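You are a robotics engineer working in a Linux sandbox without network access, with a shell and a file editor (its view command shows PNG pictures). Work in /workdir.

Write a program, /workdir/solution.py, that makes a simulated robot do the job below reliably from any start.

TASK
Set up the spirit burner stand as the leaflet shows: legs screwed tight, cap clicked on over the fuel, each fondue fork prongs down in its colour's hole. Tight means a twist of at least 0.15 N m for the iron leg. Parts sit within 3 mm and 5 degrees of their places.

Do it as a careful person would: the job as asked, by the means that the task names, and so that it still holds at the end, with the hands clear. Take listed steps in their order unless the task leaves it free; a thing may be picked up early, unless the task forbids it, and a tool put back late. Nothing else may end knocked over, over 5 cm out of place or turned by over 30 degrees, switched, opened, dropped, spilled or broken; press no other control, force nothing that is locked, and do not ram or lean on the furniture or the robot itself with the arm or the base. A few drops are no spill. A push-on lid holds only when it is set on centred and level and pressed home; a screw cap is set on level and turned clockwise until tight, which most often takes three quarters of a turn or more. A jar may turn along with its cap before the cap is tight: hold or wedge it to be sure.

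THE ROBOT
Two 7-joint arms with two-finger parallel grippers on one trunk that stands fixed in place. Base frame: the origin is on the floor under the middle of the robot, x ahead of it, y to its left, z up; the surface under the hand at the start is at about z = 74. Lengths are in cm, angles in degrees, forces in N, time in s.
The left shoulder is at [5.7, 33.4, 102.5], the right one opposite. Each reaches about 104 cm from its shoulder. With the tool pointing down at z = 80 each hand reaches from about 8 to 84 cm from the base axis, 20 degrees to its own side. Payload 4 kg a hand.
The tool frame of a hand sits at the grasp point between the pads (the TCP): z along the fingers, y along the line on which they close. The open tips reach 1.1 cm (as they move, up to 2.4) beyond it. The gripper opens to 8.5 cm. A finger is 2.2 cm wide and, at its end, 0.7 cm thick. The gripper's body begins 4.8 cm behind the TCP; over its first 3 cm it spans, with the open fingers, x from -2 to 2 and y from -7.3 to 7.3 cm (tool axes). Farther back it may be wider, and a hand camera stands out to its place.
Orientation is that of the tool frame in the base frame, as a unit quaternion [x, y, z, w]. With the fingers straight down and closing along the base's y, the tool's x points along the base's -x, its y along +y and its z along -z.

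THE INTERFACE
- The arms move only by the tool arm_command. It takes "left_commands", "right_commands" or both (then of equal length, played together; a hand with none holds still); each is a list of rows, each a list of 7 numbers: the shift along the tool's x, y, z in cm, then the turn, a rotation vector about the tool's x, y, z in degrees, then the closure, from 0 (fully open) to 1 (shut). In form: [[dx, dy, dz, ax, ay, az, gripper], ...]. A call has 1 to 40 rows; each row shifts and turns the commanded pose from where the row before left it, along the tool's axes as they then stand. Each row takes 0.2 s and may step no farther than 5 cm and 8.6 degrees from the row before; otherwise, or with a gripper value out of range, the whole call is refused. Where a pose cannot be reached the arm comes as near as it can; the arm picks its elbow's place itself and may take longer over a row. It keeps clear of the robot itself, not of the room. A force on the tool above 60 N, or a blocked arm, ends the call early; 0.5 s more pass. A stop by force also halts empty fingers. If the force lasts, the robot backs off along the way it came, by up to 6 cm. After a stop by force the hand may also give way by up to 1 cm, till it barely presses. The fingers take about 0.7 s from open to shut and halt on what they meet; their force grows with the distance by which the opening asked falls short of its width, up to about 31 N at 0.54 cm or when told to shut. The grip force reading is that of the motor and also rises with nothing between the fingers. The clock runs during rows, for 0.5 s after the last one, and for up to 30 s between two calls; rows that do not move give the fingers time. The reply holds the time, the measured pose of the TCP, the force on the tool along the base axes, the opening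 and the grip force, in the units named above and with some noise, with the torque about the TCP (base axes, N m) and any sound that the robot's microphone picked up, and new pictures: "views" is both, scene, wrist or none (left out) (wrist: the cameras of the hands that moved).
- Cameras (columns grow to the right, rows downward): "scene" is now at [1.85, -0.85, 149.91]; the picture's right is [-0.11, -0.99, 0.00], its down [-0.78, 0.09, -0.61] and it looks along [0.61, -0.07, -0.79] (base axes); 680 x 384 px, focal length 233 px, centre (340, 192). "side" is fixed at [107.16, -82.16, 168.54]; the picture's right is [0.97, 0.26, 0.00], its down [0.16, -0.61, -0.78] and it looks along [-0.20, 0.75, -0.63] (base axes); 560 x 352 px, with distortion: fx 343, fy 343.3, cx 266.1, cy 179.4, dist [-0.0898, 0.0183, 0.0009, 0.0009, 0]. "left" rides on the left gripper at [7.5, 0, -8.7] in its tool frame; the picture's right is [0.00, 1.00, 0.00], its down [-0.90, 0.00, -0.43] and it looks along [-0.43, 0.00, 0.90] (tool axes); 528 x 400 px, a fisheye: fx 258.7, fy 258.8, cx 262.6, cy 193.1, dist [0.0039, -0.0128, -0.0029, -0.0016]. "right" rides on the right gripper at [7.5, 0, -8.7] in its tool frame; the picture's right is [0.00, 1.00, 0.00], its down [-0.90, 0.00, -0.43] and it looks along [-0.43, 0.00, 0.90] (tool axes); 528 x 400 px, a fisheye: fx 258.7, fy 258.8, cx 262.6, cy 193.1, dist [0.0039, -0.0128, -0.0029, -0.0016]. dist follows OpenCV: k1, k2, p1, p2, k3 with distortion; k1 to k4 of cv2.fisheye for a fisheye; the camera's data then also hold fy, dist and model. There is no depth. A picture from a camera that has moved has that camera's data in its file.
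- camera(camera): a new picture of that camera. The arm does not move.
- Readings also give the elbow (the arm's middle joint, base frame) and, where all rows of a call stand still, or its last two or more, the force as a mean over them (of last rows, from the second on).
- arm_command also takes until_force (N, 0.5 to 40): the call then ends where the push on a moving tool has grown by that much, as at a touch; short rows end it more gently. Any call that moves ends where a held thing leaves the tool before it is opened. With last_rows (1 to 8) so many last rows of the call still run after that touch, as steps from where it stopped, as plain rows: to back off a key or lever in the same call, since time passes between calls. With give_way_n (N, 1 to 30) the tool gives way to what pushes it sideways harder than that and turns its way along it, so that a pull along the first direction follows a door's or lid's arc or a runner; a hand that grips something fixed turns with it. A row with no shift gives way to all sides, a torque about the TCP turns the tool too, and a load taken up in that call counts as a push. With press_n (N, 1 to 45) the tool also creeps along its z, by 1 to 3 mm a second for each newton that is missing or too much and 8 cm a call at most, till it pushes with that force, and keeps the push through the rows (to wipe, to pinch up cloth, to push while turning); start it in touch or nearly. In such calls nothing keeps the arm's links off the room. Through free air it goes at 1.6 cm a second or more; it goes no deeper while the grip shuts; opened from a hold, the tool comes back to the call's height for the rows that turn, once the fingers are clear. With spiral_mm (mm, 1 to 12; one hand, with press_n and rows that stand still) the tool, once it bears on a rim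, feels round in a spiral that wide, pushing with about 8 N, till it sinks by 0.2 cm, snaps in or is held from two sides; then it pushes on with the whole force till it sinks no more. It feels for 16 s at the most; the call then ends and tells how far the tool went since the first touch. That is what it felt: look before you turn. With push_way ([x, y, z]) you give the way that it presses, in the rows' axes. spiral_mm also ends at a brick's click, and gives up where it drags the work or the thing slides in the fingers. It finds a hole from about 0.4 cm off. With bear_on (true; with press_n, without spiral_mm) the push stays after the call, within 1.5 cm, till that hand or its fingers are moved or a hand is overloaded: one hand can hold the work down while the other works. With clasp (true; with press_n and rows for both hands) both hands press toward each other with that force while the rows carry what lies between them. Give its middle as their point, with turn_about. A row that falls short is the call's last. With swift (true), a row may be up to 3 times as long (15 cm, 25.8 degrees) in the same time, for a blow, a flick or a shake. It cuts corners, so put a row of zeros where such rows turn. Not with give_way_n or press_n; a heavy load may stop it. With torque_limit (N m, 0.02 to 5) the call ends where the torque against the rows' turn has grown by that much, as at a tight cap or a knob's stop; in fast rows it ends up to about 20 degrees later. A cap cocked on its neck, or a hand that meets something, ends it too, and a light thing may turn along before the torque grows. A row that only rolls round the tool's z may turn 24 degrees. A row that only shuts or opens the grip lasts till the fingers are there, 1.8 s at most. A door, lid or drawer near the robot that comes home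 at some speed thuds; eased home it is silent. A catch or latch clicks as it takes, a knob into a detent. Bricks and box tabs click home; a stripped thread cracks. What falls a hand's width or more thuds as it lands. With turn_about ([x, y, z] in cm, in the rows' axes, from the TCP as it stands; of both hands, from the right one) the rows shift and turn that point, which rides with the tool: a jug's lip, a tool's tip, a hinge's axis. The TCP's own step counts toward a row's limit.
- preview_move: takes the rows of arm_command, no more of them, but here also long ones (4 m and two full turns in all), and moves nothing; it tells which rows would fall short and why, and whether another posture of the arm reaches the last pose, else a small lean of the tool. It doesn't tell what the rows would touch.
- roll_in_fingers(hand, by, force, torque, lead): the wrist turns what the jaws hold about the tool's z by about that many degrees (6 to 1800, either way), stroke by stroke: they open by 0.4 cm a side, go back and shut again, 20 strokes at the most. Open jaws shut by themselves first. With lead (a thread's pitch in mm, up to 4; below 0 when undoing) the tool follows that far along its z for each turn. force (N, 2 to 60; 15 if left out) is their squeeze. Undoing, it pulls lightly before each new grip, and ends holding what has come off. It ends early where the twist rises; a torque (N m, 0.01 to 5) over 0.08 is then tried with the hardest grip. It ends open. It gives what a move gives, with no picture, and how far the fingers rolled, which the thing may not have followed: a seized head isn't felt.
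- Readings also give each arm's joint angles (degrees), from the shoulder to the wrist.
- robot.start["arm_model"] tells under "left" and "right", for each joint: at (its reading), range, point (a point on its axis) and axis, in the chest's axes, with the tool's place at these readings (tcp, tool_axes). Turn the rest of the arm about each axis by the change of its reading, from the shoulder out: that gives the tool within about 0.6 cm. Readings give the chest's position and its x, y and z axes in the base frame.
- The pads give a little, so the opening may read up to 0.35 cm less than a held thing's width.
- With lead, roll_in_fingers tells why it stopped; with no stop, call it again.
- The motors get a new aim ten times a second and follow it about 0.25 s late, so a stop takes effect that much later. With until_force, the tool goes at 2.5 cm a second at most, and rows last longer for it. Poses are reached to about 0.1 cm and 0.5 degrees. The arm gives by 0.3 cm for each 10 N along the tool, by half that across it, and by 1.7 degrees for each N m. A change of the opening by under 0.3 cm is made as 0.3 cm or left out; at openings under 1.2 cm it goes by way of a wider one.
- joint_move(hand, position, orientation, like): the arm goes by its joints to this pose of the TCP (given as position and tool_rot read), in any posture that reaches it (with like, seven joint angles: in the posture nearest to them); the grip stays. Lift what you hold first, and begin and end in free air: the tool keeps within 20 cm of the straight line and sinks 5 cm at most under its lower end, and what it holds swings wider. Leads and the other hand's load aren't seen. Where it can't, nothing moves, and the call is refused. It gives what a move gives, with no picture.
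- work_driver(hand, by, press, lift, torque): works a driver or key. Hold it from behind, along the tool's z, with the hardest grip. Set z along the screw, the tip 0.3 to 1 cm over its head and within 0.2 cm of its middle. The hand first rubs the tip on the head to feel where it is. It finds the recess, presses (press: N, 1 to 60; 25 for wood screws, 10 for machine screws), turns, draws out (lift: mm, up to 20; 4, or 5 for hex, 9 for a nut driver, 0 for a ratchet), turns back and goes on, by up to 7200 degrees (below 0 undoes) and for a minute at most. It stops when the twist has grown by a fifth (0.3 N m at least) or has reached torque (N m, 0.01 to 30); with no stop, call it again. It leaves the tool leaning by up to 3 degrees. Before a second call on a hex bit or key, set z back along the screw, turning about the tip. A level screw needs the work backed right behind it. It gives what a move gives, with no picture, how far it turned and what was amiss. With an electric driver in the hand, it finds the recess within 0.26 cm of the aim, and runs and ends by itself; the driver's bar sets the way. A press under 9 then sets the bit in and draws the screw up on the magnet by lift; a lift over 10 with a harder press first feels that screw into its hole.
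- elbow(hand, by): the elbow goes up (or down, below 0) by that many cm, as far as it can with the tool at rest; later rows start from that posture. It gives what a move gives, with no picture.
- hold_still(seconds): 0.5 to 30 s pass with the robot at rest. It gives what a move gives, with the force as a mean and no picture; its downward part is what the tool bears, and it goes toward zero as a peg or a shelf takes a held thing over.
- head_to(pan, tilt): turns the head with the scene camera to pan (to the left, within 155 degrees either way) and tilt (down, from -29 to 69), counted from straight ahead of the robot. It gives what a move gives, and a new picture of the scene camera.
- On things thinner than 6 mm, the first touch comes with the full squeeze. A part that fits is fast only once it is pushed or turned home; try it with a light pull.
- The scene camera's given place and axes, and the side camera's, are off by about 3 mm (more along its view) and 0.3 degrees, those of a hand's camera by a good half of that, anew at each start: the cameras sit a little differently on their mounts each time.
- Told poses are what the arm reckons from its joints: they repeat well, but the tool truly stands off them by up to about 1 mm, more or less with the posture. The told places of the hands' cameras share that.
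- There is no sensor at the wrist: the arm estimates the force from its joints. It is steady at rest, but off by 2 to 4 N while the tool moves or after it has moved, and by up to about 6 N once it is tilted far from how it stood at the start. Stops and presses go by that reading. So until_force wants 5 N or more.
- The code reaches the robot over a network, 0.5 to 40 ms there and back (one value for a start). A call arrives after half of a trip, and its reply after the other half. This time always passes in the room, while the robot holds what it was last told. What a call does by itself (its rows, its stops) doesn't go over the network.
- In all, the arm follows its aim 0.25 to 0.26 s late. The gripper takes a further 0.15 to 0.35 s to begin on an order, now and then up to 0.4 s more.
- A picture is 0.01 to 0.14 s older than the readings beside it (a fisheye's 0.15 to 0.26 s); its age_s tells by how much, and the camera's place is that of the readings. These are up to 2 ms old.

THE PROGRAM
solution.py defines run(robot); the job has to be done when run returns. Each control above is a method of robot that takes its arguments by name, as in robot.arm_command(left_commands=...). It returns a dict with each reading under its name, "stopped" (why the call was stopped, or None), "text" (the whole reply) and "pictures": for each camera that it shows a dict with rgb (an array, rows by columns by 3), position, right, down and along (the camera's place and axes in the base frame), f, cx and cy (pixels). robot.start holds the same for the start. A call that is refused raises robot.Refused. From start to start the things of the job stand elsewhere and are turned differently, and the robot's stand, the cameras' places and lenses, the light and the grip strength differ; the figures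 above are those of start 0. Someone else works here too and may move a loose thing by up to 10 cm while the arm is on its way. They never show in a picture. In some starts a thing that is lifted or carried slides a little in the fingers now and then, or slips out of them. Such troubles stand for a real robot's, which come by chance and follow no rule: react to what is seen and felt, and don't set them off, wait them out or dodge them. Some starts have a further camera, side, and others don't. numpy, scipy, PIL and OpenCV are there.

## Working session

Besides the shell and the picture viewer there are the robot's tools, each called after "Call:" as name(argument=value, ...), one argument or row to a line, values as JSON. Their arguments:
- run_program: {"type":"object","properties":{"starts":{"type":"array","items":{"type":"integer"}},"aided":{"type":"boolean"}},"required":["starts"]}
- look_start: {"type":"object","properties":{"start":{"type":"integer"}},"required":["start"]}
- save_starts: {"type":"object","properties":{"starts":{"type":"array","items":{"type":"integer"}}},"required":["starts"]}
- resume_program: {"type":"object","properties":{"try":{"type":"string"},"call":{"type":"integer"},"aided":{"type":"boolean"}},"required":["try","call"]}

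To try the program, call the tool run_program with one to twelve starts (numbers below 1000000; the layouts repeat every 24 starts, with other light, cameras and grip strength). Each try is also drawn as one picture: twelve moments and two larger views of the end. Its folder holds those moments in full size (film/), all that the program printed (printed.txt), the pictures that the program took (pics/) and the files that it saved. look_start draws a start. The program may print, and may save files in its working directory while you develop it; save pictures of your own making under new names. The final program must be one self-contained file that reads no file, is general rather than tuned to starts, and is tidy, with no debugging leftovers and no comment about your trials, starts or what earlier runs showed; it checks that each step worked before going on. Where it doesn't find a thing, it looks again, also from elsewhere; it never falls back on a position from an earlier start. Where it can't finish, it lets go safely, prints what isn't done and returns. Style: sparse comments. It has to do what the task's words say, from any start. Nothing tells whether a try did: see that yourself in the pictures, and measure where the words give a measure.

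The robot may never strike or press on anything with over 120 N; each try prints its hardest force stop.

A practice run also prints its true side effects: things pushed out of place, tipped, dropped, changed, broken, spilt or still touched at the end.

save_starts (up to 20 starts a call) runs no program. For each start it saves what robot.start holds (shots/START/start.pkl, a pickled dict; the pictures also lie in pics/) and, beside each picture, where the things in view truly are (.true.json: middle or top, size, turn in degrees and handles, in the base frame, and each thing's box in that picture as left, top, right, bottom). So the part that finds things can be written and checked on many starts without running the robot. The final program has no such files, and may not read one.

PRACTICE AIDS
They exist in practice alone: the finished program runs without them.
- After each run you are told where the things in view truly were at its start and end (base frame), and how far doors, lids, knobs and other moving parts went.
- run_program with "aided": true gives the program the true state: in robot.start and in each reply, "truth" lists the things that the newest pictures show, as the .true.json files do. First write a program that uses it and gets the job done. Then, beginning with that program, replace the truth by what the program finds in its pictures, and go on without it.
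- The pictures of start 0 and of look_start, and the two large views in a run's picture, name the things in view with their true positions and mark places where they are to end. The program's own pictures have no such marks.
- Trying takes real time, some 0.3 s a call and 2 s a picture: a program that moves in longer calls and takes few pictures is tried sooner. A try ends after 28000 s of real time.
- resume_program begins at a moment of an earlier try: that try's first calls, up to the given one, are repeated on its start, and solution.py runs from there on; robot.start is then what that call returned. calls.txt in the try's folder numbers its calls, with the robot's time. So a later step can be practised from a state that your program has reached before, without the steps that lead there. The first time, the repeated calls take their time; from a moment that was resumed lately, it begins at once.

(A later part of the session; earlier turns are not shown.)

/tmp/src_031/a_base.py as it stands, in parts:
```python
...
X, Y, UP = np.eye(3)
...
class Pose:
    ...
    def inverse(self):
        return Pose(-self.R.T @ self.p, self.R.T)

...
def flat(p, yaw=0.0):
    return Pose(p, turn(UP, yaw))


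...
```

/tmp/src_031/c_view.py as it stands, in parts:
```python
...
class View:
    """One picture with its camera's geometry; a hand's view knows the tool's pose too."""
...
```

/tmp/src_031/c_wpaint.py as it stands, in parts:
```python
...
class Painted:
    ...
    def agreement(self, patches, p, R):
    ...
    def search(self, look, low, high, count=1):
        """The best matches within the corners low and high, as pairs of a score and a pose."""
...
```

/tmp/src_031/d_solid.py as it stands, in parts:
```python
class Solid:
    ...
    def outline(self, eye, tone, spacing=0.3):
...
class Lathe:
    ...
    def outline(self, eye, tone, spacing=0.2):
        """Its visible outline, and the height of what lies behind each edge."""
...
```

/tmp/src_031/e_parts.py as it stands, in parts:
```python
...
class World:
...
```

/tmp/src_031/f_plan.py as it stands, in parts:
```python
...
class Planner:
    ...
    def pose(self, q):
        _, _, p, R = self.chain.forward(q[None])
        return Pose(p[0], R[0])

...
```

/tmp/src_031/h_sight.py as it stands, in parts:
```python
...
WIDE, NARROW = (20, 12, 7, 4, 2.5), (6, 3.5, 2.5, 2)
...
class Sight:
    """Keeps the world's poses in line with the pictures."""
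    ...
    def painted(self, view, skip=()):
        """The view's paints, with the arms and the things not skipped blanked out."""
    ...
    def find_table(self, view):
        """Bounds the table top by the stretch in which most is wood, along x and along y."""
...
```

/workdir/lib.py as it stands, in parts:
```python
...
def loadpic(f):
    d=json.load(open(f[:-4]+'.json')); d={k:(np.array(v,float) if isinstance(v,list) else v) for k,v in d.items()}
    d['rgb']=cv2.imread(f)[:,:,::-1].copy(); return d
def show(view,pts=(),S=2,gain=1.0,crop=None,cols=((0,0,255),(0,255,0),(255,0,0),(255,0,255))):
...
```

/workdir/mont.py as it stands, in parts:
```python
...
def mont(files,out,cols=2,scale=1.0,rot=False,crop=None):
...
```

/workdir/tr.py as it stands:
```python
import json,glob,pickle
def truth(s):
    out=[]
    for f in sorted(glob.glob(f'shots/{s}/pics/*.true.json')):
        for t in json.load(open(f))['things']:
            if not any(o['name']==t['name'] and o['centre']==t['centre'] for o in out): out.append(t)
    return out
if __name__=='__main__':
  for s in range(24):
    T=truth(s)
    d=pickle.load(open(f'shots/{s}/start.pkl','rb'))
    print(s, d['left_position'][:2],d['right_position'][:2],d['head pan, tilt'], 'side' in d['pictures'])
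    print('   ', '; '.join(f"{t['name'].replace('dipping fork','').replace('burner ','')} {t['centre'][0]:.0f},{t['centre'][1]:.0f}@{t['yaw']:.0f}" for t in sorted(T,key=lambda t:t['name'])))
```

Call:
run_program(
  starts=[121,122,125,126,127,129,132,133,137,139],
)

```text
start 121: the program ran to its end; ended at 1985 s after 1049 calls; force stops 0; side effects: none; picture: runs/037_start121/film.png
truly, at the start (base frame, cm): fondue board middle [58.1, -3.5, 77.5], turned -175.0 degrees; burner cup middle [50.7, 19.5, 75.2], turned 121.0 degrees; fuel tin middle [51.6, 28.1, 75.4], turned -75.0 degrees; pot ring middle [71.3, -48.2, 74.7], turned 60.0 degrees; small caquelon middle [40.2, -45.2, 77.4], turned -90.0 degrees; red dipping fork middle [68.8, 16.6, 76.1], turned 88.0 degrees; yellow dipping fork middle [68.9, 20.8, 76.1], turned 88.0 degrees; green dipping fork middle [69.1, 25.0, 76.1], turned 88.0 degrees; blue dipping fork middle [69.3, 29.2, 76.1], turned 88.0 degrees; iron leg middle [80.1, -8.3, 75.3], turned -12.0 degrees; iron leg middle [73.1, -30.0, 75.3], turned -171.0 degrees; iron leg middle [54.1, -51.4, 75.3], turned -11.0 degrees; burner cap middle [39.9, 30.8, 75.1], turned 67.0 degrees; leaflet middle [31.1, -9.5, 87.3], turned 90.0 degrees; fork rest middle [71.0, 22.9, 75.0], turned 88.0 degrees
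truly, at the end (base frame, cm): fondue board middle [58.0, -3.3, 77.5], turned -175.0 degrees; burner cup middle [61.7, -3.0, 77.2], turned 110.0 degrees; fuel tin middle [61.8, -3.0, 77.8], turned -87.0 degrees; pot ring middle [61.6, -3.0, 85.3], turned 65.0 degrees; small caquelon middle [63.6, -0.1, 88.9], turned 55.0 degrees; red dipping fork middle [46.5, 1.3, 87.0], turned -25.0 degrees; yellow dipping fork middle [47.8, -1.8, 87.0], turned 125.0 degrees; green dipping fork middle [47.7, -5.6, 87.0], turned 155.0 degrees; blue dipping fork middle [48.2, -9.8, 87.0], turned 125.0 degrees; iron leg middle [55.9, -0.2, 80.7], turned 78.0 degrees; iron leg middle [67.0, 0.7, 80.7], turned -47.0 degrees; iron leg middle [62.2, -9.3, 80.7], turned -72.0 degrees; burner cap middle [61.7, -3.0, 78.5], turned 41.0 degrees
224 s: the fuel tin is not where it was
601 s: the leg 2 slipped out of the fingers
802 s: no way is found to bring the leg 3 to its place
end 1984 s, cpu 145 s, calls 1049

start 122: the program ran to its end; ended at 634 s after 355 calls; force stops 0; side effects: none; picture: runs/037_start122/film.png
truly, at the start (base frame, cm): fondue board middle [63.4, -2.4, 77.5], turned 91.0 degrees; burner cup middle [47.5, 2.5, 75.2], turned 8.0 degrees; fuel tin middle [44.1, 24.4, 75.4], turned -71.0 degrees; pot ring middle [76.3, -35.3, 74.7], turned 75.0 degrees; small caquelon middle [50.1, -42.6, 77.4], turned 84.0 degrees; red dipping fork middle [68.5, 18.2, 76.1], turned 73.0 degrees; yellow dipping fork middle [69.7, 22.2, 76.1], turned 73.0 degrees; green dipping fork middle [70.9, 26.2, 76.1], turned 73.0 degrees; blue dipping fork middle [72.2, 30.2, 76.1], turned 73.0 degrees; iron leg middle [78.1, -2.0, 75.3], turned -111.0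 degrees; iron leg middle [82.0, -17.3, 75.3], turned -144.0 degrees; iron leg middle [69.1, -21.6, 75.3], turned 144.0 degrees; burner cap middle [57.2, 41.7, 75.1], turned -89.0 degrees; leaflet middle [32.6, -3.0, 87.3], turned 90.0 degrees; fork rest middle [72.2, 23.6, 75.0], turned 73.0 degrees
truly, at the end (base frame, cm): fondue board middle [63.4, -2.4, 77.5], turned 91.0 degrees; burner cup middle [63.4, -6.2, 77.2], turned 24.0 degrees; fuel tin middle [52.0, 14.3, 76.1], turned -118.0 degrees; pot ring middle [76.3, -35.3, 74.7], turned 75.0 degrees; small caquelon middle [50.1, -42.6, 77.4], turned 84.0 degrees; red dipping fork middle [68.2, 17.7, 76.1], turned -117.0 degrees; yellow dipping fork middle [69.7, 22.2, 76.1], turned 73.0 degrees; green dipping fork middle [70.9, 26.2, 76.1], turned 73.0 degrees; blue dipping fork middle [72.2, 30.2, 76.1], turned 73.0 degrees; iron leg middle [78.1, -2.0, 75.3], turned -111.0 degrees; iron leg middle [82.0, -17.3, 75.3], turned -144.0 degrees; iron leg middle [69.1, -21.6, 75.3], turned 144.0 degrees; burner cap middle [57.2, 41.7, 75.1], turned -89.0 degrees
186 s: the fuel tin slipped out of the fingers
354 s: the fingers missed the fuel tin
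406 s: the fingers missed the fuel tin
465 s: the fingers missed the fuel tin
515 s: the fuel tin has moved
540 s: the fuel tin is not where it was
580 s: the fuel tin is not where it was
624 s: the fuel tin is not where it was
Not done: fit the fuel tin; fit the burner cap; fit the leg 1; fit the leg 2; fit the leg 3; fit the pot ring; fit the caquelon; fit the red fork; fit the yellow fork; fit the green fork; fit the blue fork; check the stand
end 634 s, cpu 43 s, calls 355

start 125: the program ran to its end; ended at 2443 s after 1516 calls; force stops 0; side effects: none; picture: runs/037_start125/film.png
truly, at the start (base frame, cm): fondue board middle [70.9, -5.9, 77.5], turned -89.0 degrees; burner cup middle [66.7, 36.8, 75.2], turned -133.0 degrees; fuel tin middle [79.5, 28.2, 75.4], turned -79.0 degrees; pot ring middle [78.7, -38.4, 74.7], turned -8.0 degrees; small caquelon middle [43.7, -42.2, 77.4], turned -139.0 degrees; red dipping fork middle [60.7, 13.1, 76.1], turned 92.0 degrees; yellow dipping fork middle [60.5, 17.3, 76.1], turned 92.0 degrees; green dipping fork middle [60.4, 21.5, 76.1], turned 92.0 degrees; blue dipping fork middle [60.2, 25.7, 76.1], turned 92.0 degrees; iron leg middle [85.9, 10.8, 75.3], turned 60.0 degrees; iron leg middle [52.5, 1.5, 75.3], turned 107.0 degrees; iron leg middle [54.0, -13.4, 75.3], turned -127.0 degrees; burner cap middle [52.7, 35.0, 75.1], turned -125.0 degrees; leaflet middle [36.1, -4.5, 87.3], turned 90.0 degrees; fork rest middle [62.4, 19.4, 75.0], turned 92.0 degrees
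truly, at the end (base frame, cm): fondue board middle [61.8, -7.5, 77.5], turned -74.0 degrees; burner cup middle [60.8, -3.8, 77.2], turned -162.0 degrees; fuel tin middle [60.8, -3.8, 77.8], turned -136.0 degrees; pot ring middle [60.8, -3.8, 85.3], turned 46.0 degrees; small caquelon middle [57.7, -2.4, 88.9], turned 156.0 degrees; red dipping fork middle [59.6, -19.6, 87.0], turned 77.0 degrees; yellow dipping fork middle [62.8, -18.8, 87.0], turned 1.0 degrees; green dipping fork middle [66.5, -16.4, 87.0], turned -163.0 degrees; blue dipping fork middle [70.5, -16.9, 87.0], turned 0.0 degrees; iron leg middle [59.2, -10.1, 80.7], turned -149.0 degrees; iron leg middle [56.2, 0.6, 80.7], turned 79.0 degrees; iron leg middle [67.0, -2.2, 80.7], turned -140.0 degrees; burner cap middle [60.8, -3.8, 78.5], turned -152.0 degrees
175 s: the leg 2 slipped out of the fingers
208 s: the fingers met something at the leg 2
344 s: the fingers missed the board
601 s: the leg 1 is not where it was
628 s: the leg 1 is not where it was
961 s: the leg 2 has slid too far to be screwed in
1279 s: the leg 3 slipped out of the fingers
1409 s: the leg 3 slipped out of the fingers
2176 s: the green fork slipped out of the fingers
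end 2443 s, cpu 105 s, calls 1516

start 126: the program ran to its end; ended at 3165 s after 1751 calls; force stops 0; side effects: rechaud leaflet is still touched; picture: runs/037_start126/film.png
truly, at the start (base frame, cm): fondue board middle [69.5, -4.2, 77.5], turned 90.0 degrees; burner cup middle [52.5, -1.7, 75.2], turned -62.0 degrees; fuel tin middle [74.5, 36.6, 75.4], turned -50.0 degrees; pot ring middle [86.1, -39.8, 74.7], turned -18.0 degrees; small caquelon middle [47.9, -48.2, 77.4], turned -46.0 degrees; red dipping fork middle [65.3, 15.1, 76.1], turned 98.0 degrees; yellow dipping fork middle [64.7, 19.3, 76.1], turned 98.0 degrees; green dipping fork middle [64.1, 23.5, 76.1], turned 98.0 degrees; blue dipping fork middle [63.5, 27.6, 76.1], turned 98.0 degrees; iron leg middle [68.2, -24.0, 75.3], turned -55.0 degrees; iron leg middle [51.5, -13.0, 75.3], turned -127.0 degrees; iron leg middle [88.6, -13.3, 75.3], turned 115.0 degrees; burner cap middle [46.5, 30.6, 75.1], turned 141.0 degrees; leaflet middle [36.1, -4.5, 87.3], turned 90.0 degrees; fork rest middle [66.4, 21.7, 75.0], turned 98.0 degrees
truly, at the end (base frame, cm): fondue board middle [66.2, -10.0, 77.5], turned 83.0 degrees; burner cup middle [65.8, -13.8, 77.2], turned -83.0 degrees; fuel tin middle [65.8, -13.7, 77.8], turned -117.0 degrees; pot ring middle [65.7, -13.8, 85.3], turned 82.0 degrees; small caquelon middle [68.2, -16.4, 88.9], turned -47.0 degrees; red dipping fork middle [74.2, 0.1, 87.0], turned 112.0 degrees; yellow dipping fork middle [70.4, 0.7, 87.0], turned 113.0 degrees; green dipping fork middle [66.2, 1.1, 87.0], turned 112.0 degrees; blue dipping fork middle [62.2, 1.6, 87.0], turned 113.0 degrees; iron leg middle [69.6, -8.6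, 80.7], turned 79.0 degrees; iron leg middle [59.4, -13.0, 80.7], turned -154.0 degrees; iron leg middle [68.2, -19.6, 80.7], turned 145.0 degrees; burner cap middle [65.8, -13.8, 78.5], turned -118.0 degrees
1029 s: the leg 2 is not where it was
2035 s: the red fork has moved
2237 s: the yellow fork has moved
2300 s: the yellow fork has moved
2357 s: the yellow fork has moved
2410 s: the yellow fork has moved
2589 s: the green fork has moved
2683 s: the fingers missed the green fork
2729 s: the fingers missed the green fork
2777 s: the fingers missed the green fork
3031 s: the blue fork does not go into its place
end 3165 s, cpu 277 s, calls 1751

start 127: the program ran to its end; ended at 1694 s after 980 calls; force stops 0; side effects: none; picture: runs/037_start127/film.png
truly, at the start (base frame, cm): fondue board middle [81.9, -9.1, 77.5], turned -12.0 degrees; burner cup middle [52.9, 8.9, 75.2], turned -4.0 degrees; fuel tin middle [46.2, 12.6, 75.4], turned -13.0 degrees; pot ring middle [66.2, -48.0, 74.7], turned -4.0 degrees; small caquelon middle [47.9, -47.5, 77.4], turned 95.0 degrees; red dipping fork middle [68.9, 8.5, 76.1], turned 83.0 degrees; yellow dipping fork middle [69.4, 12.6, 76.1], turned 83.0 degrees; green dipping fork middle [69.9, 16.8, 76.1], turned 83.0 degrees; blue dipping fork middle [70.5, 21.0, 76.1], turned 83.0 degrees; iron leg middle [58.3, -10.3, 75.3], turned 113.0 degrees; iron leg middle [54.7, -22.5, 75.3], turned 38.0 degrees; iron leg middle [68.3, -32.5, 75.3], turned 13.0 degrees; burner cap middle [50.3, 21.8, 75.1], turned -122.0 degrees; leaflet middle [35.0, -13.4, 87.3], turned 86.0 degrees; fork rest middle [71.6, 14.5, 75.0], turned 83.0 degrees
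truly, at the end (base frame, cm): fondue board middle [69.3, -9.1, 77.5], turned -11.0 degrees; burner cup middle [65.7, -8.4, 77.2], turned -29.0 degrees; fuel tin middle [65.8, -8.4, 77.8], turned -36.0 degrees; pot ring middle [65.6, -8.4, 85.3], turned 109.0 degrees; small caquelon middle [63.1, -10.6, 88.9], turned -141.0 degrees; red dipping fork middle [79.4, -17.5, 87.0], turned 62.0 degrees; yellow dipping fork middle [80.3, -13.4, 87.0], turned 79.0 degrees; green dipping fork middle [80.6, -9.7, 87.0], turned 34.0 degrees; blue dipping fork middle [81.9, -5.8, 86.9], turned 64.0 degrees; iron leg middle [66.9, -2.1, 80.7], turned -77.0 degrees; iron leg middle [59.6, -10.5, 80.7], turned -22.0 degrees; iron leg middle [70.5, -12.6, 80.7], turned 23.0 degrees; burner cap middle [65.7, -8.4, 78.5], turned -147.0 degrees
347 s: the leg 1 is not where it was
623 s: the leg 2 slipped out of the fingers
end 1694 s, cpu 63 s, calls 980

start 129: the program ran to its end; ended at 1568 s after 893 calls; force stops 0; side effects: none; picture: runs/037_start129/film.png
truly, at the start (base frame, cm): fondue board middle [59.8, -1.0, 77.5], turned 19.0 degrees; burner cup middle [48.2, 22.4, 75.2], turned -25.0 degrees; fuel tin middle [34.2, 25.0, 75.4], turned -77.0 degrees; pot ring middle [74.5, -37.3, 74.7], turned 173.0 degrees; small caquelon middle [47.4, -41.5, 77.4], turned 92.0 degrees; red dipping fork middle [67.4, 18.1, 76.1], turned 87.0 degrees; yellow dipping fork middle [67.6, 22.3, 76.1], turned 87.0 degrees; green dipping fork middle [67.9, 26.5, 76.1], turned 87.0 degrees; blue dipping fork middle [68.1, 30.7, 76.1], turned 87.0 degrees; iron leg middle [84.4, 0.0, 75.3], turned 58.0 degrees; iron leg middle [62.4, -33.8, 75.3], turned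 97.0 degrees; iron leg middle [63.2, -19.6, 75.3], turned 159.0 degrees; burner cap middle [58.1, 38.5, 75.1], turned -177.0 degrees; leaflet middle [31.6, -5.8, 87.3], turned 91.0 degrees; fork rest middle [69.8, 24.3, 75.0], turned 87.0 degrees
truly, at the end (base frame, cm): fondue board middle [59.8, -1.0, 77.5], turned 19.0 degrees; burner cup middle [56.3, -2.2, 77.2], turned -34.0 degrees; fuel tin middle [56.3, -2.3, 77.8], turned -105.0 degrees; pot ring middle [56.2, -2.2, 85.3], turned 139.0 degrees; small caquelon middle [54.9, -5.7, 88.9], turned -111.0 degrees; red dipping fork middle [72.7, -2.5, 86.9], turned 124.0 degrees; yellow dipping fork middle [71.4, 0.6, 87.0], turned 95.0 degrees; green dipping fork middle [69.9, 4.3, 87.0], turned 80.0 degrees; blue dipping fork middle [68.7, 8.2, 87.0], turned 94.0 degrees; iron leg middle [62.5, -3.4, 80.7], turned -168.0 degrees; iron leg middle [54.2, 3.9, 80.7], turned 143.0 degrees; iron leg middle [52.1, -7.0, 80.7], turned 176.0 degrees; burner cap middle [56.3, -2.2, 78.5], turned 142.0 degrees
end 1568 s, cpu 44 s, calls 893

start 132: the program ran to its end; ended at 1632 s after 922 calls; force stops 0; side effects: none; picture: runs/037_start132/film.png
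truly, at the start (base frame, cm): fondue board middle [61.3, 0.4, 77.5], turned 173.0 degrees; burner cup middle [48.8, 16.7, 75.2], turned -164.0 degrees; fuel tin middle [49.0, 25.7, 75.4], turned 101.0 degrees; pot ring middle [64.5, -40.6, 74.7], turned 89.0 degrees; small caquelon middle [37.7, -41.1, 77.4], turned 103.0 degrees; red dipping fork middle [70.6, 21.6, 76.1], turned 84.0 degrees; yellow dipping fork middle [71.1, 25.8, 76.1], turned 84.0 degrees; green dipping fork middle [71.6, 29.9, 76.1], turned 84.0 degrees; blue dipping fork middle [72.0, 34.1, 76.1], turned 84.0 degrees; iron leg middle [89.7, -21.3, 75.3], turned -4.0 degrees; iron leg middle [72.9, -20.7, 75.3], turned 138.0 degrees; iron leg middle [54.8, -17.5, 75.3], turned -105.0 degrees; burner cap middle [37.9, 24.9, 75.1], turned -122.0 degrees; leaflet middle [31.1, -4.5, 87.3], turned 90.0 degrees; fork rest middle [73.3, 27.6, 75.0], turned 84.0 degrees
truly, at the end (base frame, cm): fondue board middle [58.1, 1.6, 77.5], turned 172.0 degrees; burner cup middle [61.8, 1.1, 77.2], turned -170.0 degrees; fuel tin middle [61.8, 1.1, 77.8], turned 96.0 degrees; pot ring middle [61.8, 1.0, 85.3], turned 172.0 degrees; small caquelon middle [64.5, 3.3, 88.9], turned 42.0 degrees; red dipping fork middle [48.7, 9.4, 87.0], turned 127.0 degrees; yellow dipping fork middle [48.1, 5.4, 87.0], turned 127.0 degrees; green dipping fork middle [47.7, 1.5, 87.0], turned 127.0 degrees; blue dipping fork middle [47.1, -2.3, 87.0], turned 127.0 degrees; iron leg middle [67.7, 3.5, 80.7], turned -33.0 degrees; iron leg middle [56.7, 5.0, 80.7], turned -63.0 degrees; iron leg middle [60.9, -5.3, 80.7], turned -81.0 degrees; burner cap middle [61.8, 1.1, 78.5], turned -161.0 degrees
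end 1632 s, cpu 78 s, calls 922

start 133: the program ran to its end; ended at 1601 s after 899 calls; force stops 0; side effects: none; picture: runs/037_start133/film.png
truly, at the start (base frame, cm): fondue board middle [62.5, -0.9, 77.5], turned 87.0 degrees; burner cup middle [41.2, 29.8, 75.2], turned 167.0 degrees; fuel tin middle [75.5, 40.8, 75.4], turned -117.0 degrees; pot ring middle [79.4, -40.5, 74.7], turned -67.0 degrees; small caquelon middle [41.5, -39.5, 77.4], turned 84.0 degrees; red dipping fork middle [68.3, 17.7, 76.1], turned 89.0 degrees; yellow dipping fork middle [68.4, 21.9, 76.1], turned 89.0 degrees; green dipping fork middle [68.4, 26.1, 76.1], turned 89.0 degrees; blue dipping fork middle [68.5, 30.3, 76.1], turned 89.0 degrees; iron leg middle [85.6, -4.8, 75.3], turned -52.0 degrees; iron leg middle [75.2, -24.1, 75.3], turned -134.0 degrees; iron leg middle [56.9, -24.0, 75.3], turned -12.0 degrees; burner cap middle [46.2, -2.2, 75.1], turned -125.0 degrees; leaflet middle [31.1, -4.5, 87.3], turned 90.0 degrees; fork rest middle [70.4, 24.0, 75.0], turned 89.0 degrees
truly, at the end (base frame, cm): fondue board middle [62.5, -0.9, 77.5], turned 86.0 degrees; burner cup middle [62.3, -4.6, 77.2], turned 145.0 degrees; fuel tin middle [62.4, -4.5, 77.8], turned -159.0 degrees; pot ring middle [62.2, -4.7, 85.3], turned -34.0 degrees; small caquelon middle [64.9, -7.2, 88.9], turned -44.0 degrees; red dipping fork middle [69.3, 8.7, 87.0], turned 12.0 degrees; yellow dipping fork middle [65.8, 9.9, 87.0], turned 117.0 degrees; green dipping fork middle [61.7, 10.2, 87.0], turned 116.0 degrees; blue dipping fork middle [57.6, 10.4, 87.0], turned 116.0 degrees; iron leg middle [65.8, 0.7, 80.7], turned -70.0 degrees; iron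 leg middle [55.9, -4.3, 80.7], turned -83.0 degrees; iron leg middle [65.1, -10.4, 80.7], turned -72.0 degrees; burner cap middle [62.3, -4.6, 78.5], turned -147.0 degrees
end 1601 s, cpu 56 s, calls 899

start 137: the program ran to its end; ended at 1688 s after 964 calls; force stops 0; side effects: none; picture: runs/037_start137/film.png
truly, at the start (base frame, cm): fondue board middle [64.5, -9.2, 77.5], turned 90.0 degrees; burner cup middle [52.2, 36.8, 75.2], turned -118.0 degrees; fuel tin middle [70.1, 33.5, 75.4], turned 107.0 degrees; pot ring middle [65.3, -33.2, 74.7], turned -177.0 degrees; small caquelon middle [48.9, -40.1, 77.4], turned -90.0 degrees; red dipping fork middle [69.0, 12.9, 76.1], turned 87.0 degrees; yellow dipping fork middle [69.2, 17.0, 76.1], turned 87.0 degrees; green dipping fork middle [69.4, 21.2, 76.1], turned 87.0 degrees; blue dipping fork middle [69.6, 25.4, 76.1], turned 87.0 degrees; iron leg middle [81.3, 3.4, 75.3], turned 74.0 degrees; iron leg middle [83.3, -26.6, 75.3], turned -59.0 degrees; iron leg middle [50.0, -12.7, 75.3], turned 78.0 degrees; burner cap middle [29.6, 22.8, 75.1], turned -19.0 degrees; leaflet middle [35.7, -3.9, 87.3], turned 87.0 degrees; fork rest middle [71.3, 19.0, 75.0], turned 87.0 degrees
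truly, at the end (base frame, cm): fondue board middle [64.5, -9.2, 77.5], turned 90.0 degrees; burner cup middle [64.5, -13.1, 77.2], turned 94.0 degrees; fuel tin middle [64.6, -13.1, 77.8], turned 126.0 degrees; pot ring middle [64.6, -13.0, 85.3], turned -150.0 degrees; small caquelon middle [67.4, -15.1, 88.9], turned -40.0 degrees; red dipping fork middle [70.8, 0.9, 87.0], turned 16.0 degrees; yellow dipping fork middle [66.5, 0.8, 87.0], turned 0.0 degrees; green dipping fork middle [62.5, 0.9, 87.0], turned 0.0 degrees; blue dipping fork middle [58.5, 0.9, 87.0], turned 0.0 degrees; iron leg middle [67.8, -18.5, 80.7], turned 104.0 degrees; iron leg middle [67.7, -7.4, 80.7], turned 25.0 degrees; iron leg middle [58.2, -13.0, 80.7], turned 84.0 degrees; burner cap middle [64.5, -13.1, 78.5], turned -14.0 degrees
end 1688 s, cpu 54 s, calls 964

start 139: the program ran to its end; ended at 1657 s after 922 calls; force stops 0; side effects: none; picture: runs/037_start139/film.png
truly, at the start (base frame, cm): fondue board middle [61.6, -3.3, 77.5], turned 39.0 degrees; burner cup middle [48.4, 19.5, 75.2], turned -145.0 degrees; fuel tin middle [48.0, 30.5, 75.4], turned 8.0 degrees; pot ring middle [76.7, -44.7, 74.7], turned -46.0 degrees; small caquelon middle [50.1, -41.6, 77.4], turned 81.0 degrees; red dipping fork middle [67.3, 21.4, 76.1], turned 78.0 degrees; yellow dipping fork middle [68.2, 25.5, 76.1], turned 78.0 degrees; green dipping fork middle [69.0, 29.6, 76.1], turned 78.0 degrees; blue dipping fork middle [69.8, 33.7, 76.1], turned 78.0 degrees; iron leg middle [84.1, -10.3, 75.3], turned 33.0 degrees; iron leg middle [69.6, -25.3, 75.3], turned -44.0 degrees; iron leg middle [51.4, -23.6, 78.7], turned 77.0 degrees; burner cap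 middle [38.4, 26.8, 75.1], turned -165.0 degrees; leaflet middle [33.2, -3.5, 87.3], turned 91.0 degrees; fork rest middle [70.5, 27.1, 75.0], turned 78.0 degrees
truly, at the end (base frame, cm): fondue board middle [61.6, -3.4, 77.5], turned 38.0 degrees; burner cup middle [58.7, -5.7, 77.2], turned -151.0 degrees; fuel tin middle [58.8, -5.7, 77.8], turned -8.0 degrees; pot ring middle [58.7, -5.8, 85.3], turned 39.0 degrees; small caquelon middle [58.7, -9.4, 88.9], turned -91.0 degrees; red dipping fork middle [73.8, -1.9, 87.0], turned 9.0 degrees; yellow dipping fork middle [71.4, 1.0, 87.0], turned 8.0 degrees; green dipping fork middle [68.9, 4.3, 87.0], turned 9.0 degrees; blue dipping fork middle [66.4, 7.4, 87.0], turned 9.0 degrees; iron leg middle [56.3, -11.7, 80.7], turned 6.0 degrees; iron leg middle [54.7, -0.7, 80.7], turned 69.0 degrees; iron leg middle [65.0, -4.8, 80.7], turned 91.0 degrees; burner cap middle [58.7, -5.7, 78.5], turned 159.0 degrees
623 s: the leg 2 slipped out of the fingers
end 1657 s, cpu 48 s, calls 922
```

View /workdir/runs/037_start126/film.png

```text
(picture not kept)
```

```bash
cd /workdir && grep -n "leaflet" runs/037_start126/log.txt | cut -c1-120 | head -8; awk -F'[][s]' '$2>1950' runs/037_start126/log.txt | grep -v "    fit" | cut -c1-190 | head -90
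```

```text
1:[16s c17] leaflet False [ 75.66 -65.71] -93
2:[20s c19] leaflet False [95.11 30.78] -41
3:[24s c21] leaflet False [50.87 34.69] -16
4:[28s c23] leaflet False [ 74.83 -64.93] -99
52:[321s c195] leaflet False [ 75.28 -66.42] -95
82:[460s c280] leaflet False [ 75.32 -66.56] -94
113:[623s c372] leaflet False [ 75.35 -67.07] -95
161:[914s c485] leaflet False [ 75.51 -66.73] -95
[1964s c971]   LOWERED caquelon 0.18 off [ 0.07 -0.04] F [-0.1  0.6 -3. ]
[1968s c975]   locate caquelon True 0.84/147 at [ 65.81 -13.87  91.32] by [-0.04  0.06  0.  ] 0.5deg
[1968s c975] DONE caquelon [ 0.05  0.05 11.32] -130.5 lean 0.0
[1980s c980] leaflet False [96.3   4.04] 40
[1980s c980] survey unsure: [('board', [66.0, -9.0]), ('yellow fork', [72.0, 20.0]), ('green fork', [71.0, 24.0])] missing: ['red fork', 'blue fork']
[1992s c986]   locate board True 0.99/158 at [66.38 -8.8  76.  ] by [-0.07  0.17 -0.  ] 0.2deg
[2001s c991]   locate yellow fork True 0.56/153 at [70.48 20.08 74.55] by [-1.17 -0.22  0.  ] 0.3deg
[2003s c994]   locate green fork True 0.77/153 at [70.81 24.2  74.55] by [-0.19 -0.22 -0.  ] 0.2deg
[2009s c998] survey unsure: [] missing: ['red fork', 'blue fork']
[2010s c1000] survey unsure: [] missing: ['red fork', 'blue fork']
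[2012s c1002] survey unsure: [] missing: ['red fork', 'blue fork']
[2016s c1005] survey unsure: [] missing: ['red fork', 'blue fork']
[2020s c1008] survey unsure: [('red fork', [71.0, 15.0])] missing: ['blue fork']
[2024s c1011]   locate red fork True 0.92/153 at [72.09 16.03 74.55] by [ 1.02  0.97 -0.  ] 2.7deg
[2024s c1011] grasp red fork left cost 6.6 tilt 30 to [45.5  -5.26 74.55]
[2035s c1017]   locate red fork True 0.85/153 at [74.28 16.47 74.55] by [2.19 0.45 0.  ] 0.2deg
[2035s c1017] !! 2035 s: the red fork has moved
[2046s c1023] leaflet False [95.69  4.54] 40
[2046s c1023] survey unsure: [('board', [66.0, -9.0]), ('red fork', [74.0, 16.0]), ('green fork', [71.0, 24.0])] missing: ['blue fork']
[2060s c1031]   locate board True 0.99/155 at [66.38 -8.79 76.  ] by [-0.  0. -0.] 0.0deg
[2069s c1037]   locate red fork True 0.90/153 at [71.91 15.94 74.55] by [-2.37 -0.54 -0.  ] 0.3deg
[2072s c1040]   locate green fork True 0.82/153 at [70.9  24.26 74.55] by [ 0.09  0.06 -0.  ] 0.0deg
[2072s c1040] grasp red fork left cost 7.2 tilt 30 to [45.5  -5.26 74.55]
[2086s c1046]   locate red fork True 0.83/149 at [71.78 16.21 74.55] by [-0.13  0.27  0.  ] 0.5deg
[2090s c1049]   locate red fork True 0.79/111 at [71.55 16.16 74.55] by [-0.23 -0.05  0.  ] 0.0deg
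[2093s c1052]   locate red fork True 0.88/102 at [71.43 16.13 74.55] by [-0.12 -0.03  0.  ] 0.2deg
[2097s c1056]   grasped 1.08
[2114s c1070]   LOWERED red fork -0.21 off [ 0.04 -0.01] F [-1.1 -1.   2.6]
[2118s c1074]   locate red fork True 1.00/119 at [54.08  9.46 74.55] by [-0.17 -0.44 -0.  ] 0.4deg
[2118s c1074] grasp red fork left cost 3.3 tilt 45 to [73.52 -0.11 76.05]
[2136s c1081]   locate red fork True 0.96/153 at [54.02  9.34 74.55] by [-0.06 -0.11 -0.  ] 0.2deg
[2140s c1084]   locate red fork True 0.98/129 at [54.06  9.39 74.55] by [0.03 0.04 0.  ] 0.0deg
[2143s c1087]   locate red fork True 1.00/101 at [54.06  9.41 74.55] by [-0.    0.02 -0.  ] 0.1deg
[2148s c1092]   grasped 1.08
[2177s c1112]   LOWERED red fork -0.06 off [ 0.24 -0.21] F [-4.5 -1.7  9.1]
[2185s c1119]   locate red fork True 0.95/144 at [75.09  0.57 93.34] by [ 1.6   0.59 -0.21] 8.6deg
[2185s c1119] DONE red fork [14.32 -5.65  1.97] -60.0 lean 6.9
[2194s c1125] leaflet False [ 23.52 -67.45] 4
[2194s c1125] survey unsure: [('board', [66.0, -9.0]), ('green fork', [71.0, 24.0])] missing: ['blue fork']
[2207s c1131]   locate board True 0.96/248 at [66.32 -8.82 76.  ] by [-0.06 -0.1   0.  ] 0.3deg
[2212s c1134]   locate green fork True 0.82/141 at [71.04 24.53 74.55] by [0.14 0.26 0.  ] 0.5deg
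[2212s c1134] grasp yellow fork left cost 6.6 tilt 0 to [45.5  -5.26 74.55]
[2233s c1143]   locate yellow fork True 0.78/153 at [70.55 20.19 74.55] by [0.07 0.11 0.  ] 0.3deg
[2237s c1146]   locate yellow fork True 0.64/152 at [71.11 20.24 74.55] by [0.56 0.06 0.  ] 0.0deg
[2237s c1146] !! 2237 s: the yellow fork has moved
[2251s c1153] leaflet False [ 75.19 -45.5 ] -99
[2251s c1153] survey unsure: [('board', [66.0, -9.0]), ('green fork', [71.0, 25.0])] missing: ['blue fork']
[2264s c1159]   locate board True 0.97/250 at [66.36 -8.8  76.  ] by [0.04 0.02 0.  ] 0.0deg
[2271s c1163]   locate green fork True 0.82/153 at [71.07 24.43 74.55] by [ 0.03 -0.1  -0.  ] 0.2deg
[2271s c1163] grasp yellow fork left cost 6.8 tilt 0 to [45.5  -5.26 74.55]
[2292s c1173]   locate yellow fork True 0.76/153 at [72.38 20.36 74.55] by [ 1.27  0.12 -0.  ] 0.1deg
[2297s c1176]   locate yellow fork True 0.68/149 at [72.59 20.38 74.55] by [0.21 0.02 0.  ] 0.0deg
[2300s c1179]   locate yellow fork True 0.59/147 at [73.08 20.45 74.55] by [0.49 0.07 0.  ] 0.2deg
[2300s c1179] !! 2300 s: the yellow fork has moved
[2310s c1185] leaflet False [ 75.16 -45.51] -99
[2310s c1185] survey unsure: [('board', [66.0, -9.0]), ('green fork', [71.0, 24.0])] missing: ['blue fork']
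[2322s c1191]   locate board True 0.96/252 at [66.35 -8.8  76.  ] by [-0.01  0.    0.  ] 0.0deg
[2330s c1195]   locate green fork True 0.83/153 at [71.1  24.41 74.55] by [ 0.03 -0.02  0.  ] 0.0deg
[2330s c1195] grasp yellow fork left cost 7.3 tilt 0 to [45.5  -5.26 74.55]
[2353s c1204]   locate yellow fork True 0.50/153 at [72.99 20.5  74.55] by [-0.09  0.05  0.  ] 0.0deg
[2357s c1207]   locate yellow fork True 0.57/134 at [68.45 19.82 74.55] by [-4.54 -0.68 -0.  ] 0.5deg
[2357s c1207] !! 2357 s: the yellow fork has moved
[2371s c1214] leaflet False [ 75.2  -45.49] -99
[2371s c1214] survey unsure: [('board', [66.0, -9.0]), ('green fork', [71.0, 24.0])] missing: ['blue fork']
[2383s c1219]   locate board True 0.96/253 at [66.33 -8.81 76.  ] by [-0.03 -0.    0.  ] 0.0deg
[2390s c1223]   locate green fork True 0.83/153 at [71.14 24.4  74.55] by [ 0.04 -0.   -0.  ] 0.1deg
[2390s c1223] grasp yellow fork left cost 7.0 tilt 0 to [48.5  -2.26 74.55]
[2410s c1232]   locate yellow fork True 0.78/153 at [72.13 20.32 74.55] by [3.68 0.5  0.  ] 0.8deg
[2410s c1232] !! 2410 s: the yellow fork has moved
[2421s c1238] leaflet False [ 75.32 -45.41] -98
[2421s c1238] survey unsure: [('board', [66.0, -9.0]), ('green fork', [71.0, 24.0])] missing: ['blue fork']
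[2432s c1243]   locate board True 0.98/252 at [66.31 -8.8  76.  ] by [-0.01  0.    0.  ] 0.0deg
[2440s c1247]   locate green fork True 0.80/153 at [71.11 24.42 74.55] by [-0.03  0.02  0.  ] 0.0deg
[2440s c1247] grasp yellow fork right cost 7.5 tilt 30 to [52.   -7.   74.55]
[2447s c1251]   locate yellow fork True 0.70/126 at [71.92 20.18 74.55] by [-0.22 -0.14  0.  ] 0.1deg
[2451s c1254]   locate yellow fork True 0.69/113 at [71.89 20.22 74.55] by [-0.03  0.04  0.  ] 0.3deg
[2454s c1257]   locate yellow fork True 0.60/103 at [71.99 20.26 74.55] by [0.1  0.05 0.  ] 0.0deg
[2458s c1261]   stopped arm_command stopped in row 1 (right hand): the held thing left the tool; the commanded pose is now the measured one
[2458s c1261]   grasped 1.08
[2479s c1276]   LOWERED yellow fork -0.18 off [-0.06 -0.02] F [0.5 0.4 0.2]
[2483s c1280]   locate yellow fork True 0.83/118 at [51.97 10.   74.55] by [-0.03 -0.5  -0.  ] 0.2deg
[2483s c1280] grasp yellow fork left cost 4.1 tilt 45 to [69.49  0.37 76.05]
[2498s c1289]   locate yellow fork True 1.00/153 at [51.98 10.02 74.55] by [0.01 0.01 0.  ] 0.1deg
[2501s c1292]   locate yellow fork True 1.00/129 at [52.02 10.04 74.55] by [0.04 0.02 0.  ] 0.0deg
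[2504s c1295]   locate yellow fork True 0.94/101 at [52.   10.07 74.55] by [-0.02  0.03  0.  ] 0.2deg
[2508s c1300]   grasped 1.08
[2535s c1318]   LOWERED yellow fork -0.00 off [ 0.07 -0.06] F [-1.8  0.7  1.6]
[2542s c1325]   locate yellow fork True 0.93/145 at [71.27  1.12 93.32] by [ 1.73  0.65 -0.23] 9.5deg
[2542s c1325] DONE yellow fork [14.21 -1.63  1.97] -60.1 lean 7.6
[2551s c1330] leaflet False [ 75.31 -45.43] -98
```

```bash
cd /workdir && for s in 121 122 125 126 127 129 132 133 137 139; do echo $s $(grep "leaflet" runs/037_start$s/log.txt | awk '{print $4}' | sort | uniq -c) $(grep -m1 leaflet runs/037_start$s/log.txt); done; ls runs/037_start126/pics | head -20; cat heads.py; cat mont.py
```

```text
121 16 True [15s c17] leaflet True [40.77 -9.99] 0
122 10 True [16s c17] leaflet True [41.44 -2.28] -1
125 22 True [17s c18] leaflet True [45.35 -4.61] 0
126 26 False [16s c17] leaflet False [ 75.66 -65.71] -93
127 15 True [16s c17] leaflet True [ 45.15 -13.41] -4
129 13 True [17s c18] leaflet True [41.26 -5.77] 1
132 1 False 12 True [16s c18] leaflet True [41.04 -4.18] 0
133 13 True [15s c17] leaflet True [41.03 -4.83] 0
137 13 True [16s c18] leaflet True [45.64 -4.17] -3
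139 14 True [15s c17] leaflet True [42.92 -3.22] 1
000_left.json
000_left.png
000_right.json
000_right.png
000_scene.json
000_scene.png
000_side.json
000_side.png
003_left.json
003_left.png
006_right.json
006_right.png
011_scene.json
011_scene.png
012_scene.json
012_scene.png
014_left.json
014_left.png
016_right.json
016_right.png
from lib import *
import re
def heads(pat='*'):
    """first parked head view of each run"""
    out=[]
    for d in sorted(glob.glob(f'/workdir/runs/{pat}')):
        s=int(d.split('start')[-1])
        for f in sorted(glob.glob(d+'/pics/0[0-3]?_scene.json')):
            j=json.load(open(f))
            if not os.path.basename(f).startswith('000') and abs(j['right'][0])<.02 and abs(j['along'][2]+.788)<.02:
                out.append((s,f[:-5]+'.png'));break
    return out
if __name__=='__main__':
    H=heads();print(len(H),sorted({s for s,_ in H}))
    ims=[]
    for l in range(24):
        f=[f for s,f in H if s%24==l][-1];im=cv2.resize(cv2.imread(f)[60:360,90:590],(400,240),interpolation=cv2.INTER_AREA);cv2.putText(im,str(l),(4,16),0,.6,(0,255,255),2);ims.append(im)
    mont(ims,'v/a.png',4)
import sys,cv2,numpy as np
def mont(files,out,cols=2,scale=1.0,rot=False,crop=None):
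    ims=[]
    for f in files:
        im=cv2.imread(f) if isinstance(f,str) else f
        if crop: im=im[crop[1]:crop[3],crop[0]:crop[2]]
        if rot: im=im[::-1,::-1]
        im=cv2.resize(np.ascontiguousarray(im),None,fx=scale,fy=scale,interpolation=cv2.INTER_CUBIC)
        if isinstance(f,str): cv2.putText(im,f.split('/')[-1][:-4],(5,15),0,.5,(0,255,255),1)
        ims.append(im)
    H=max(i.shape[0] for i in ims);W=max(i.shape[1] for i in ims)
    ims=[np.pad(i,((0,H-i.shape[0]),(0,W-i.shape[1]),(0,0))) for i in ims]
    while len(ims)%cols: ims.append(np.zeros_like(ims[0]))
    cv2.imwrite(out,np.vstack([np.hstack(ims[i:i+cols]) for i in range(0,len(ims),cols)]))
if __name__=='__main__':
    mont(sys.argv[4:],sys.argv[1],int(sys.argv[2]),float(sys.argv[3]))
```

```bash
cd /workdir && cat > t62.py <<'E'
from lib import *
d='runs/037_start126/pics/'
fs=sorted(glob.glob(d+'*_scene.png'))[:7];print(fs)
w=World();S=Sight(w);S.find_table(View(loadpic(fs[2])));print(w.low,w.high)
true=flat([45.75,-4.5,74],0);L=w.leaflet
ims=[]
for f in [fs[0],fs[2],fs[4],fs[6]]:
    v=View(loadpic(f));P=S.painted(v,w.things)
    fit=S.fit(L,[v],true,L.slack,WIDE[1:])
    print(f[-14:],'fit',round(fit.score,2),fit.count,fit.pose.p,[round(float(P.agreement(l.patches,fit.pose.p[None],fit.pose.R[None])[0]),2) for l in L.looks],[[round(float(P.agreement([p],fit.pose.p[None],fit.pose.R[None])[0]),2) for p in l.patches] for l in L.looks])
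    print([(round(float(s),2),p.p[:2].round().tolist(),round(p.yaw)) for l in L.looks for s,p in P.search(l,w.low,w.high+5*X[:2],6)][:8])
    ims.append(draw_ if 0 else show(v,[true@L.outline(true.inverse()@v.pose.p)[:,:3]],1))
mont(ims,'v/a.png',2,1.4)
E
python t62.py
```

```text
['runs/037_start126/pics/000_scene.png', 'runs/037_start126/pics/011_scene.png', 'runs/037_start126/pics/012_scene.png', 'runs/037_start126/pics/017_scene.png', 'runs/037_start126/pics/018_scene.png', 'runs/037_start126/pics/019_scene.png', 'runs/037_start126/pics/020_scene.png']
[ 25. -68.] [108.  57.]
/000_scene.png fit 0.75 145 [45.891 -5.091 73.581] [0.07, 0.82] [[0.02, 0.17, 0.46, 0.4, 0.65], [0.98, 0.92, 0.99, 0.75, 0.55, 0.72, 0.89, 0.95]]
[(0.7, [44.0, 35.0], -110), (0.68, [46.0, 32.0], -126), (0.65, [40.0, 44.0], -148), (0.65, [57.0, 35.0], -80), (0.64, [63.0, -30.0], 84), (0.64, [35.0, 38.0], -121), (0.63, [51.0, 35.0], -93), (0.61, [63.0, -24.0], 120)]
/012_scene.png fit 0.5 230 [45.921 -5.131 73.375] [0.05, 0.46] [[0.02, 0.05, 0.15, 0.22, 0.16], [0.92, 0.39, 0.43, 0.33, 0.3, 0.35, 0.99, 0.98]]
[(0.49, [46.0, 28.0], 168), (0.48, [24.0, 49.0], -20), (0.47, [28.0, 58.0], -100), (0.47, [43.0, 20.0], -89), (0.46, [38.0, 56.0], -79), (0.45, [76.0, 23.0], -6), (0.44, [46.0, 46.0], -178), (0.44, [31.0, 34.0], 33)]
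/018_scene.png fit 0.56 230 [45.878 -5.117 73.316] [0.07, 0.46] [[0.05, 0.04, 0.16, 0.22, 0.11], [0.94, 0.4, 0.43, 0.34, 0.32, 0.31, 0.99, 0.98]]
[(0.49, [46.0, 28.0], 168), (0.47, [24.0, 49.0], -19), (0.47, [28.0, 57.0], -100), (0.46, [31.0, 51.0], -41), (0.46, [38.0, 56.0], -79), (0.46, [43.0, 20.0], -89), (0.45, [46.0, 46.0], -176), (0.44, [31.0, 34.0], 33)]
/020_scene.png fit 0.44 230 [45.998 -5.037 73.583] [0.09, 0.31] [[0.09, 0.07, 0.04, 0.24, 0.2], [0.81, 0.23, 0.43, 0.14, 0.2, 0.24, 0.99, 0.96]]
[(0.46, [46.0, 28.0], 174), (0.44, [46.0, 52.0], -149), (0.43, [31.0, 35.0], 174), (0.43, [75.0, 22.0], -20), (0.42, [51.0, 46.0], -17), (0.41, [33.0, 54.0], -127), (0.41, [45.0, 46.0], -163), (0.4, [46.0, 41.0], 179)]
```

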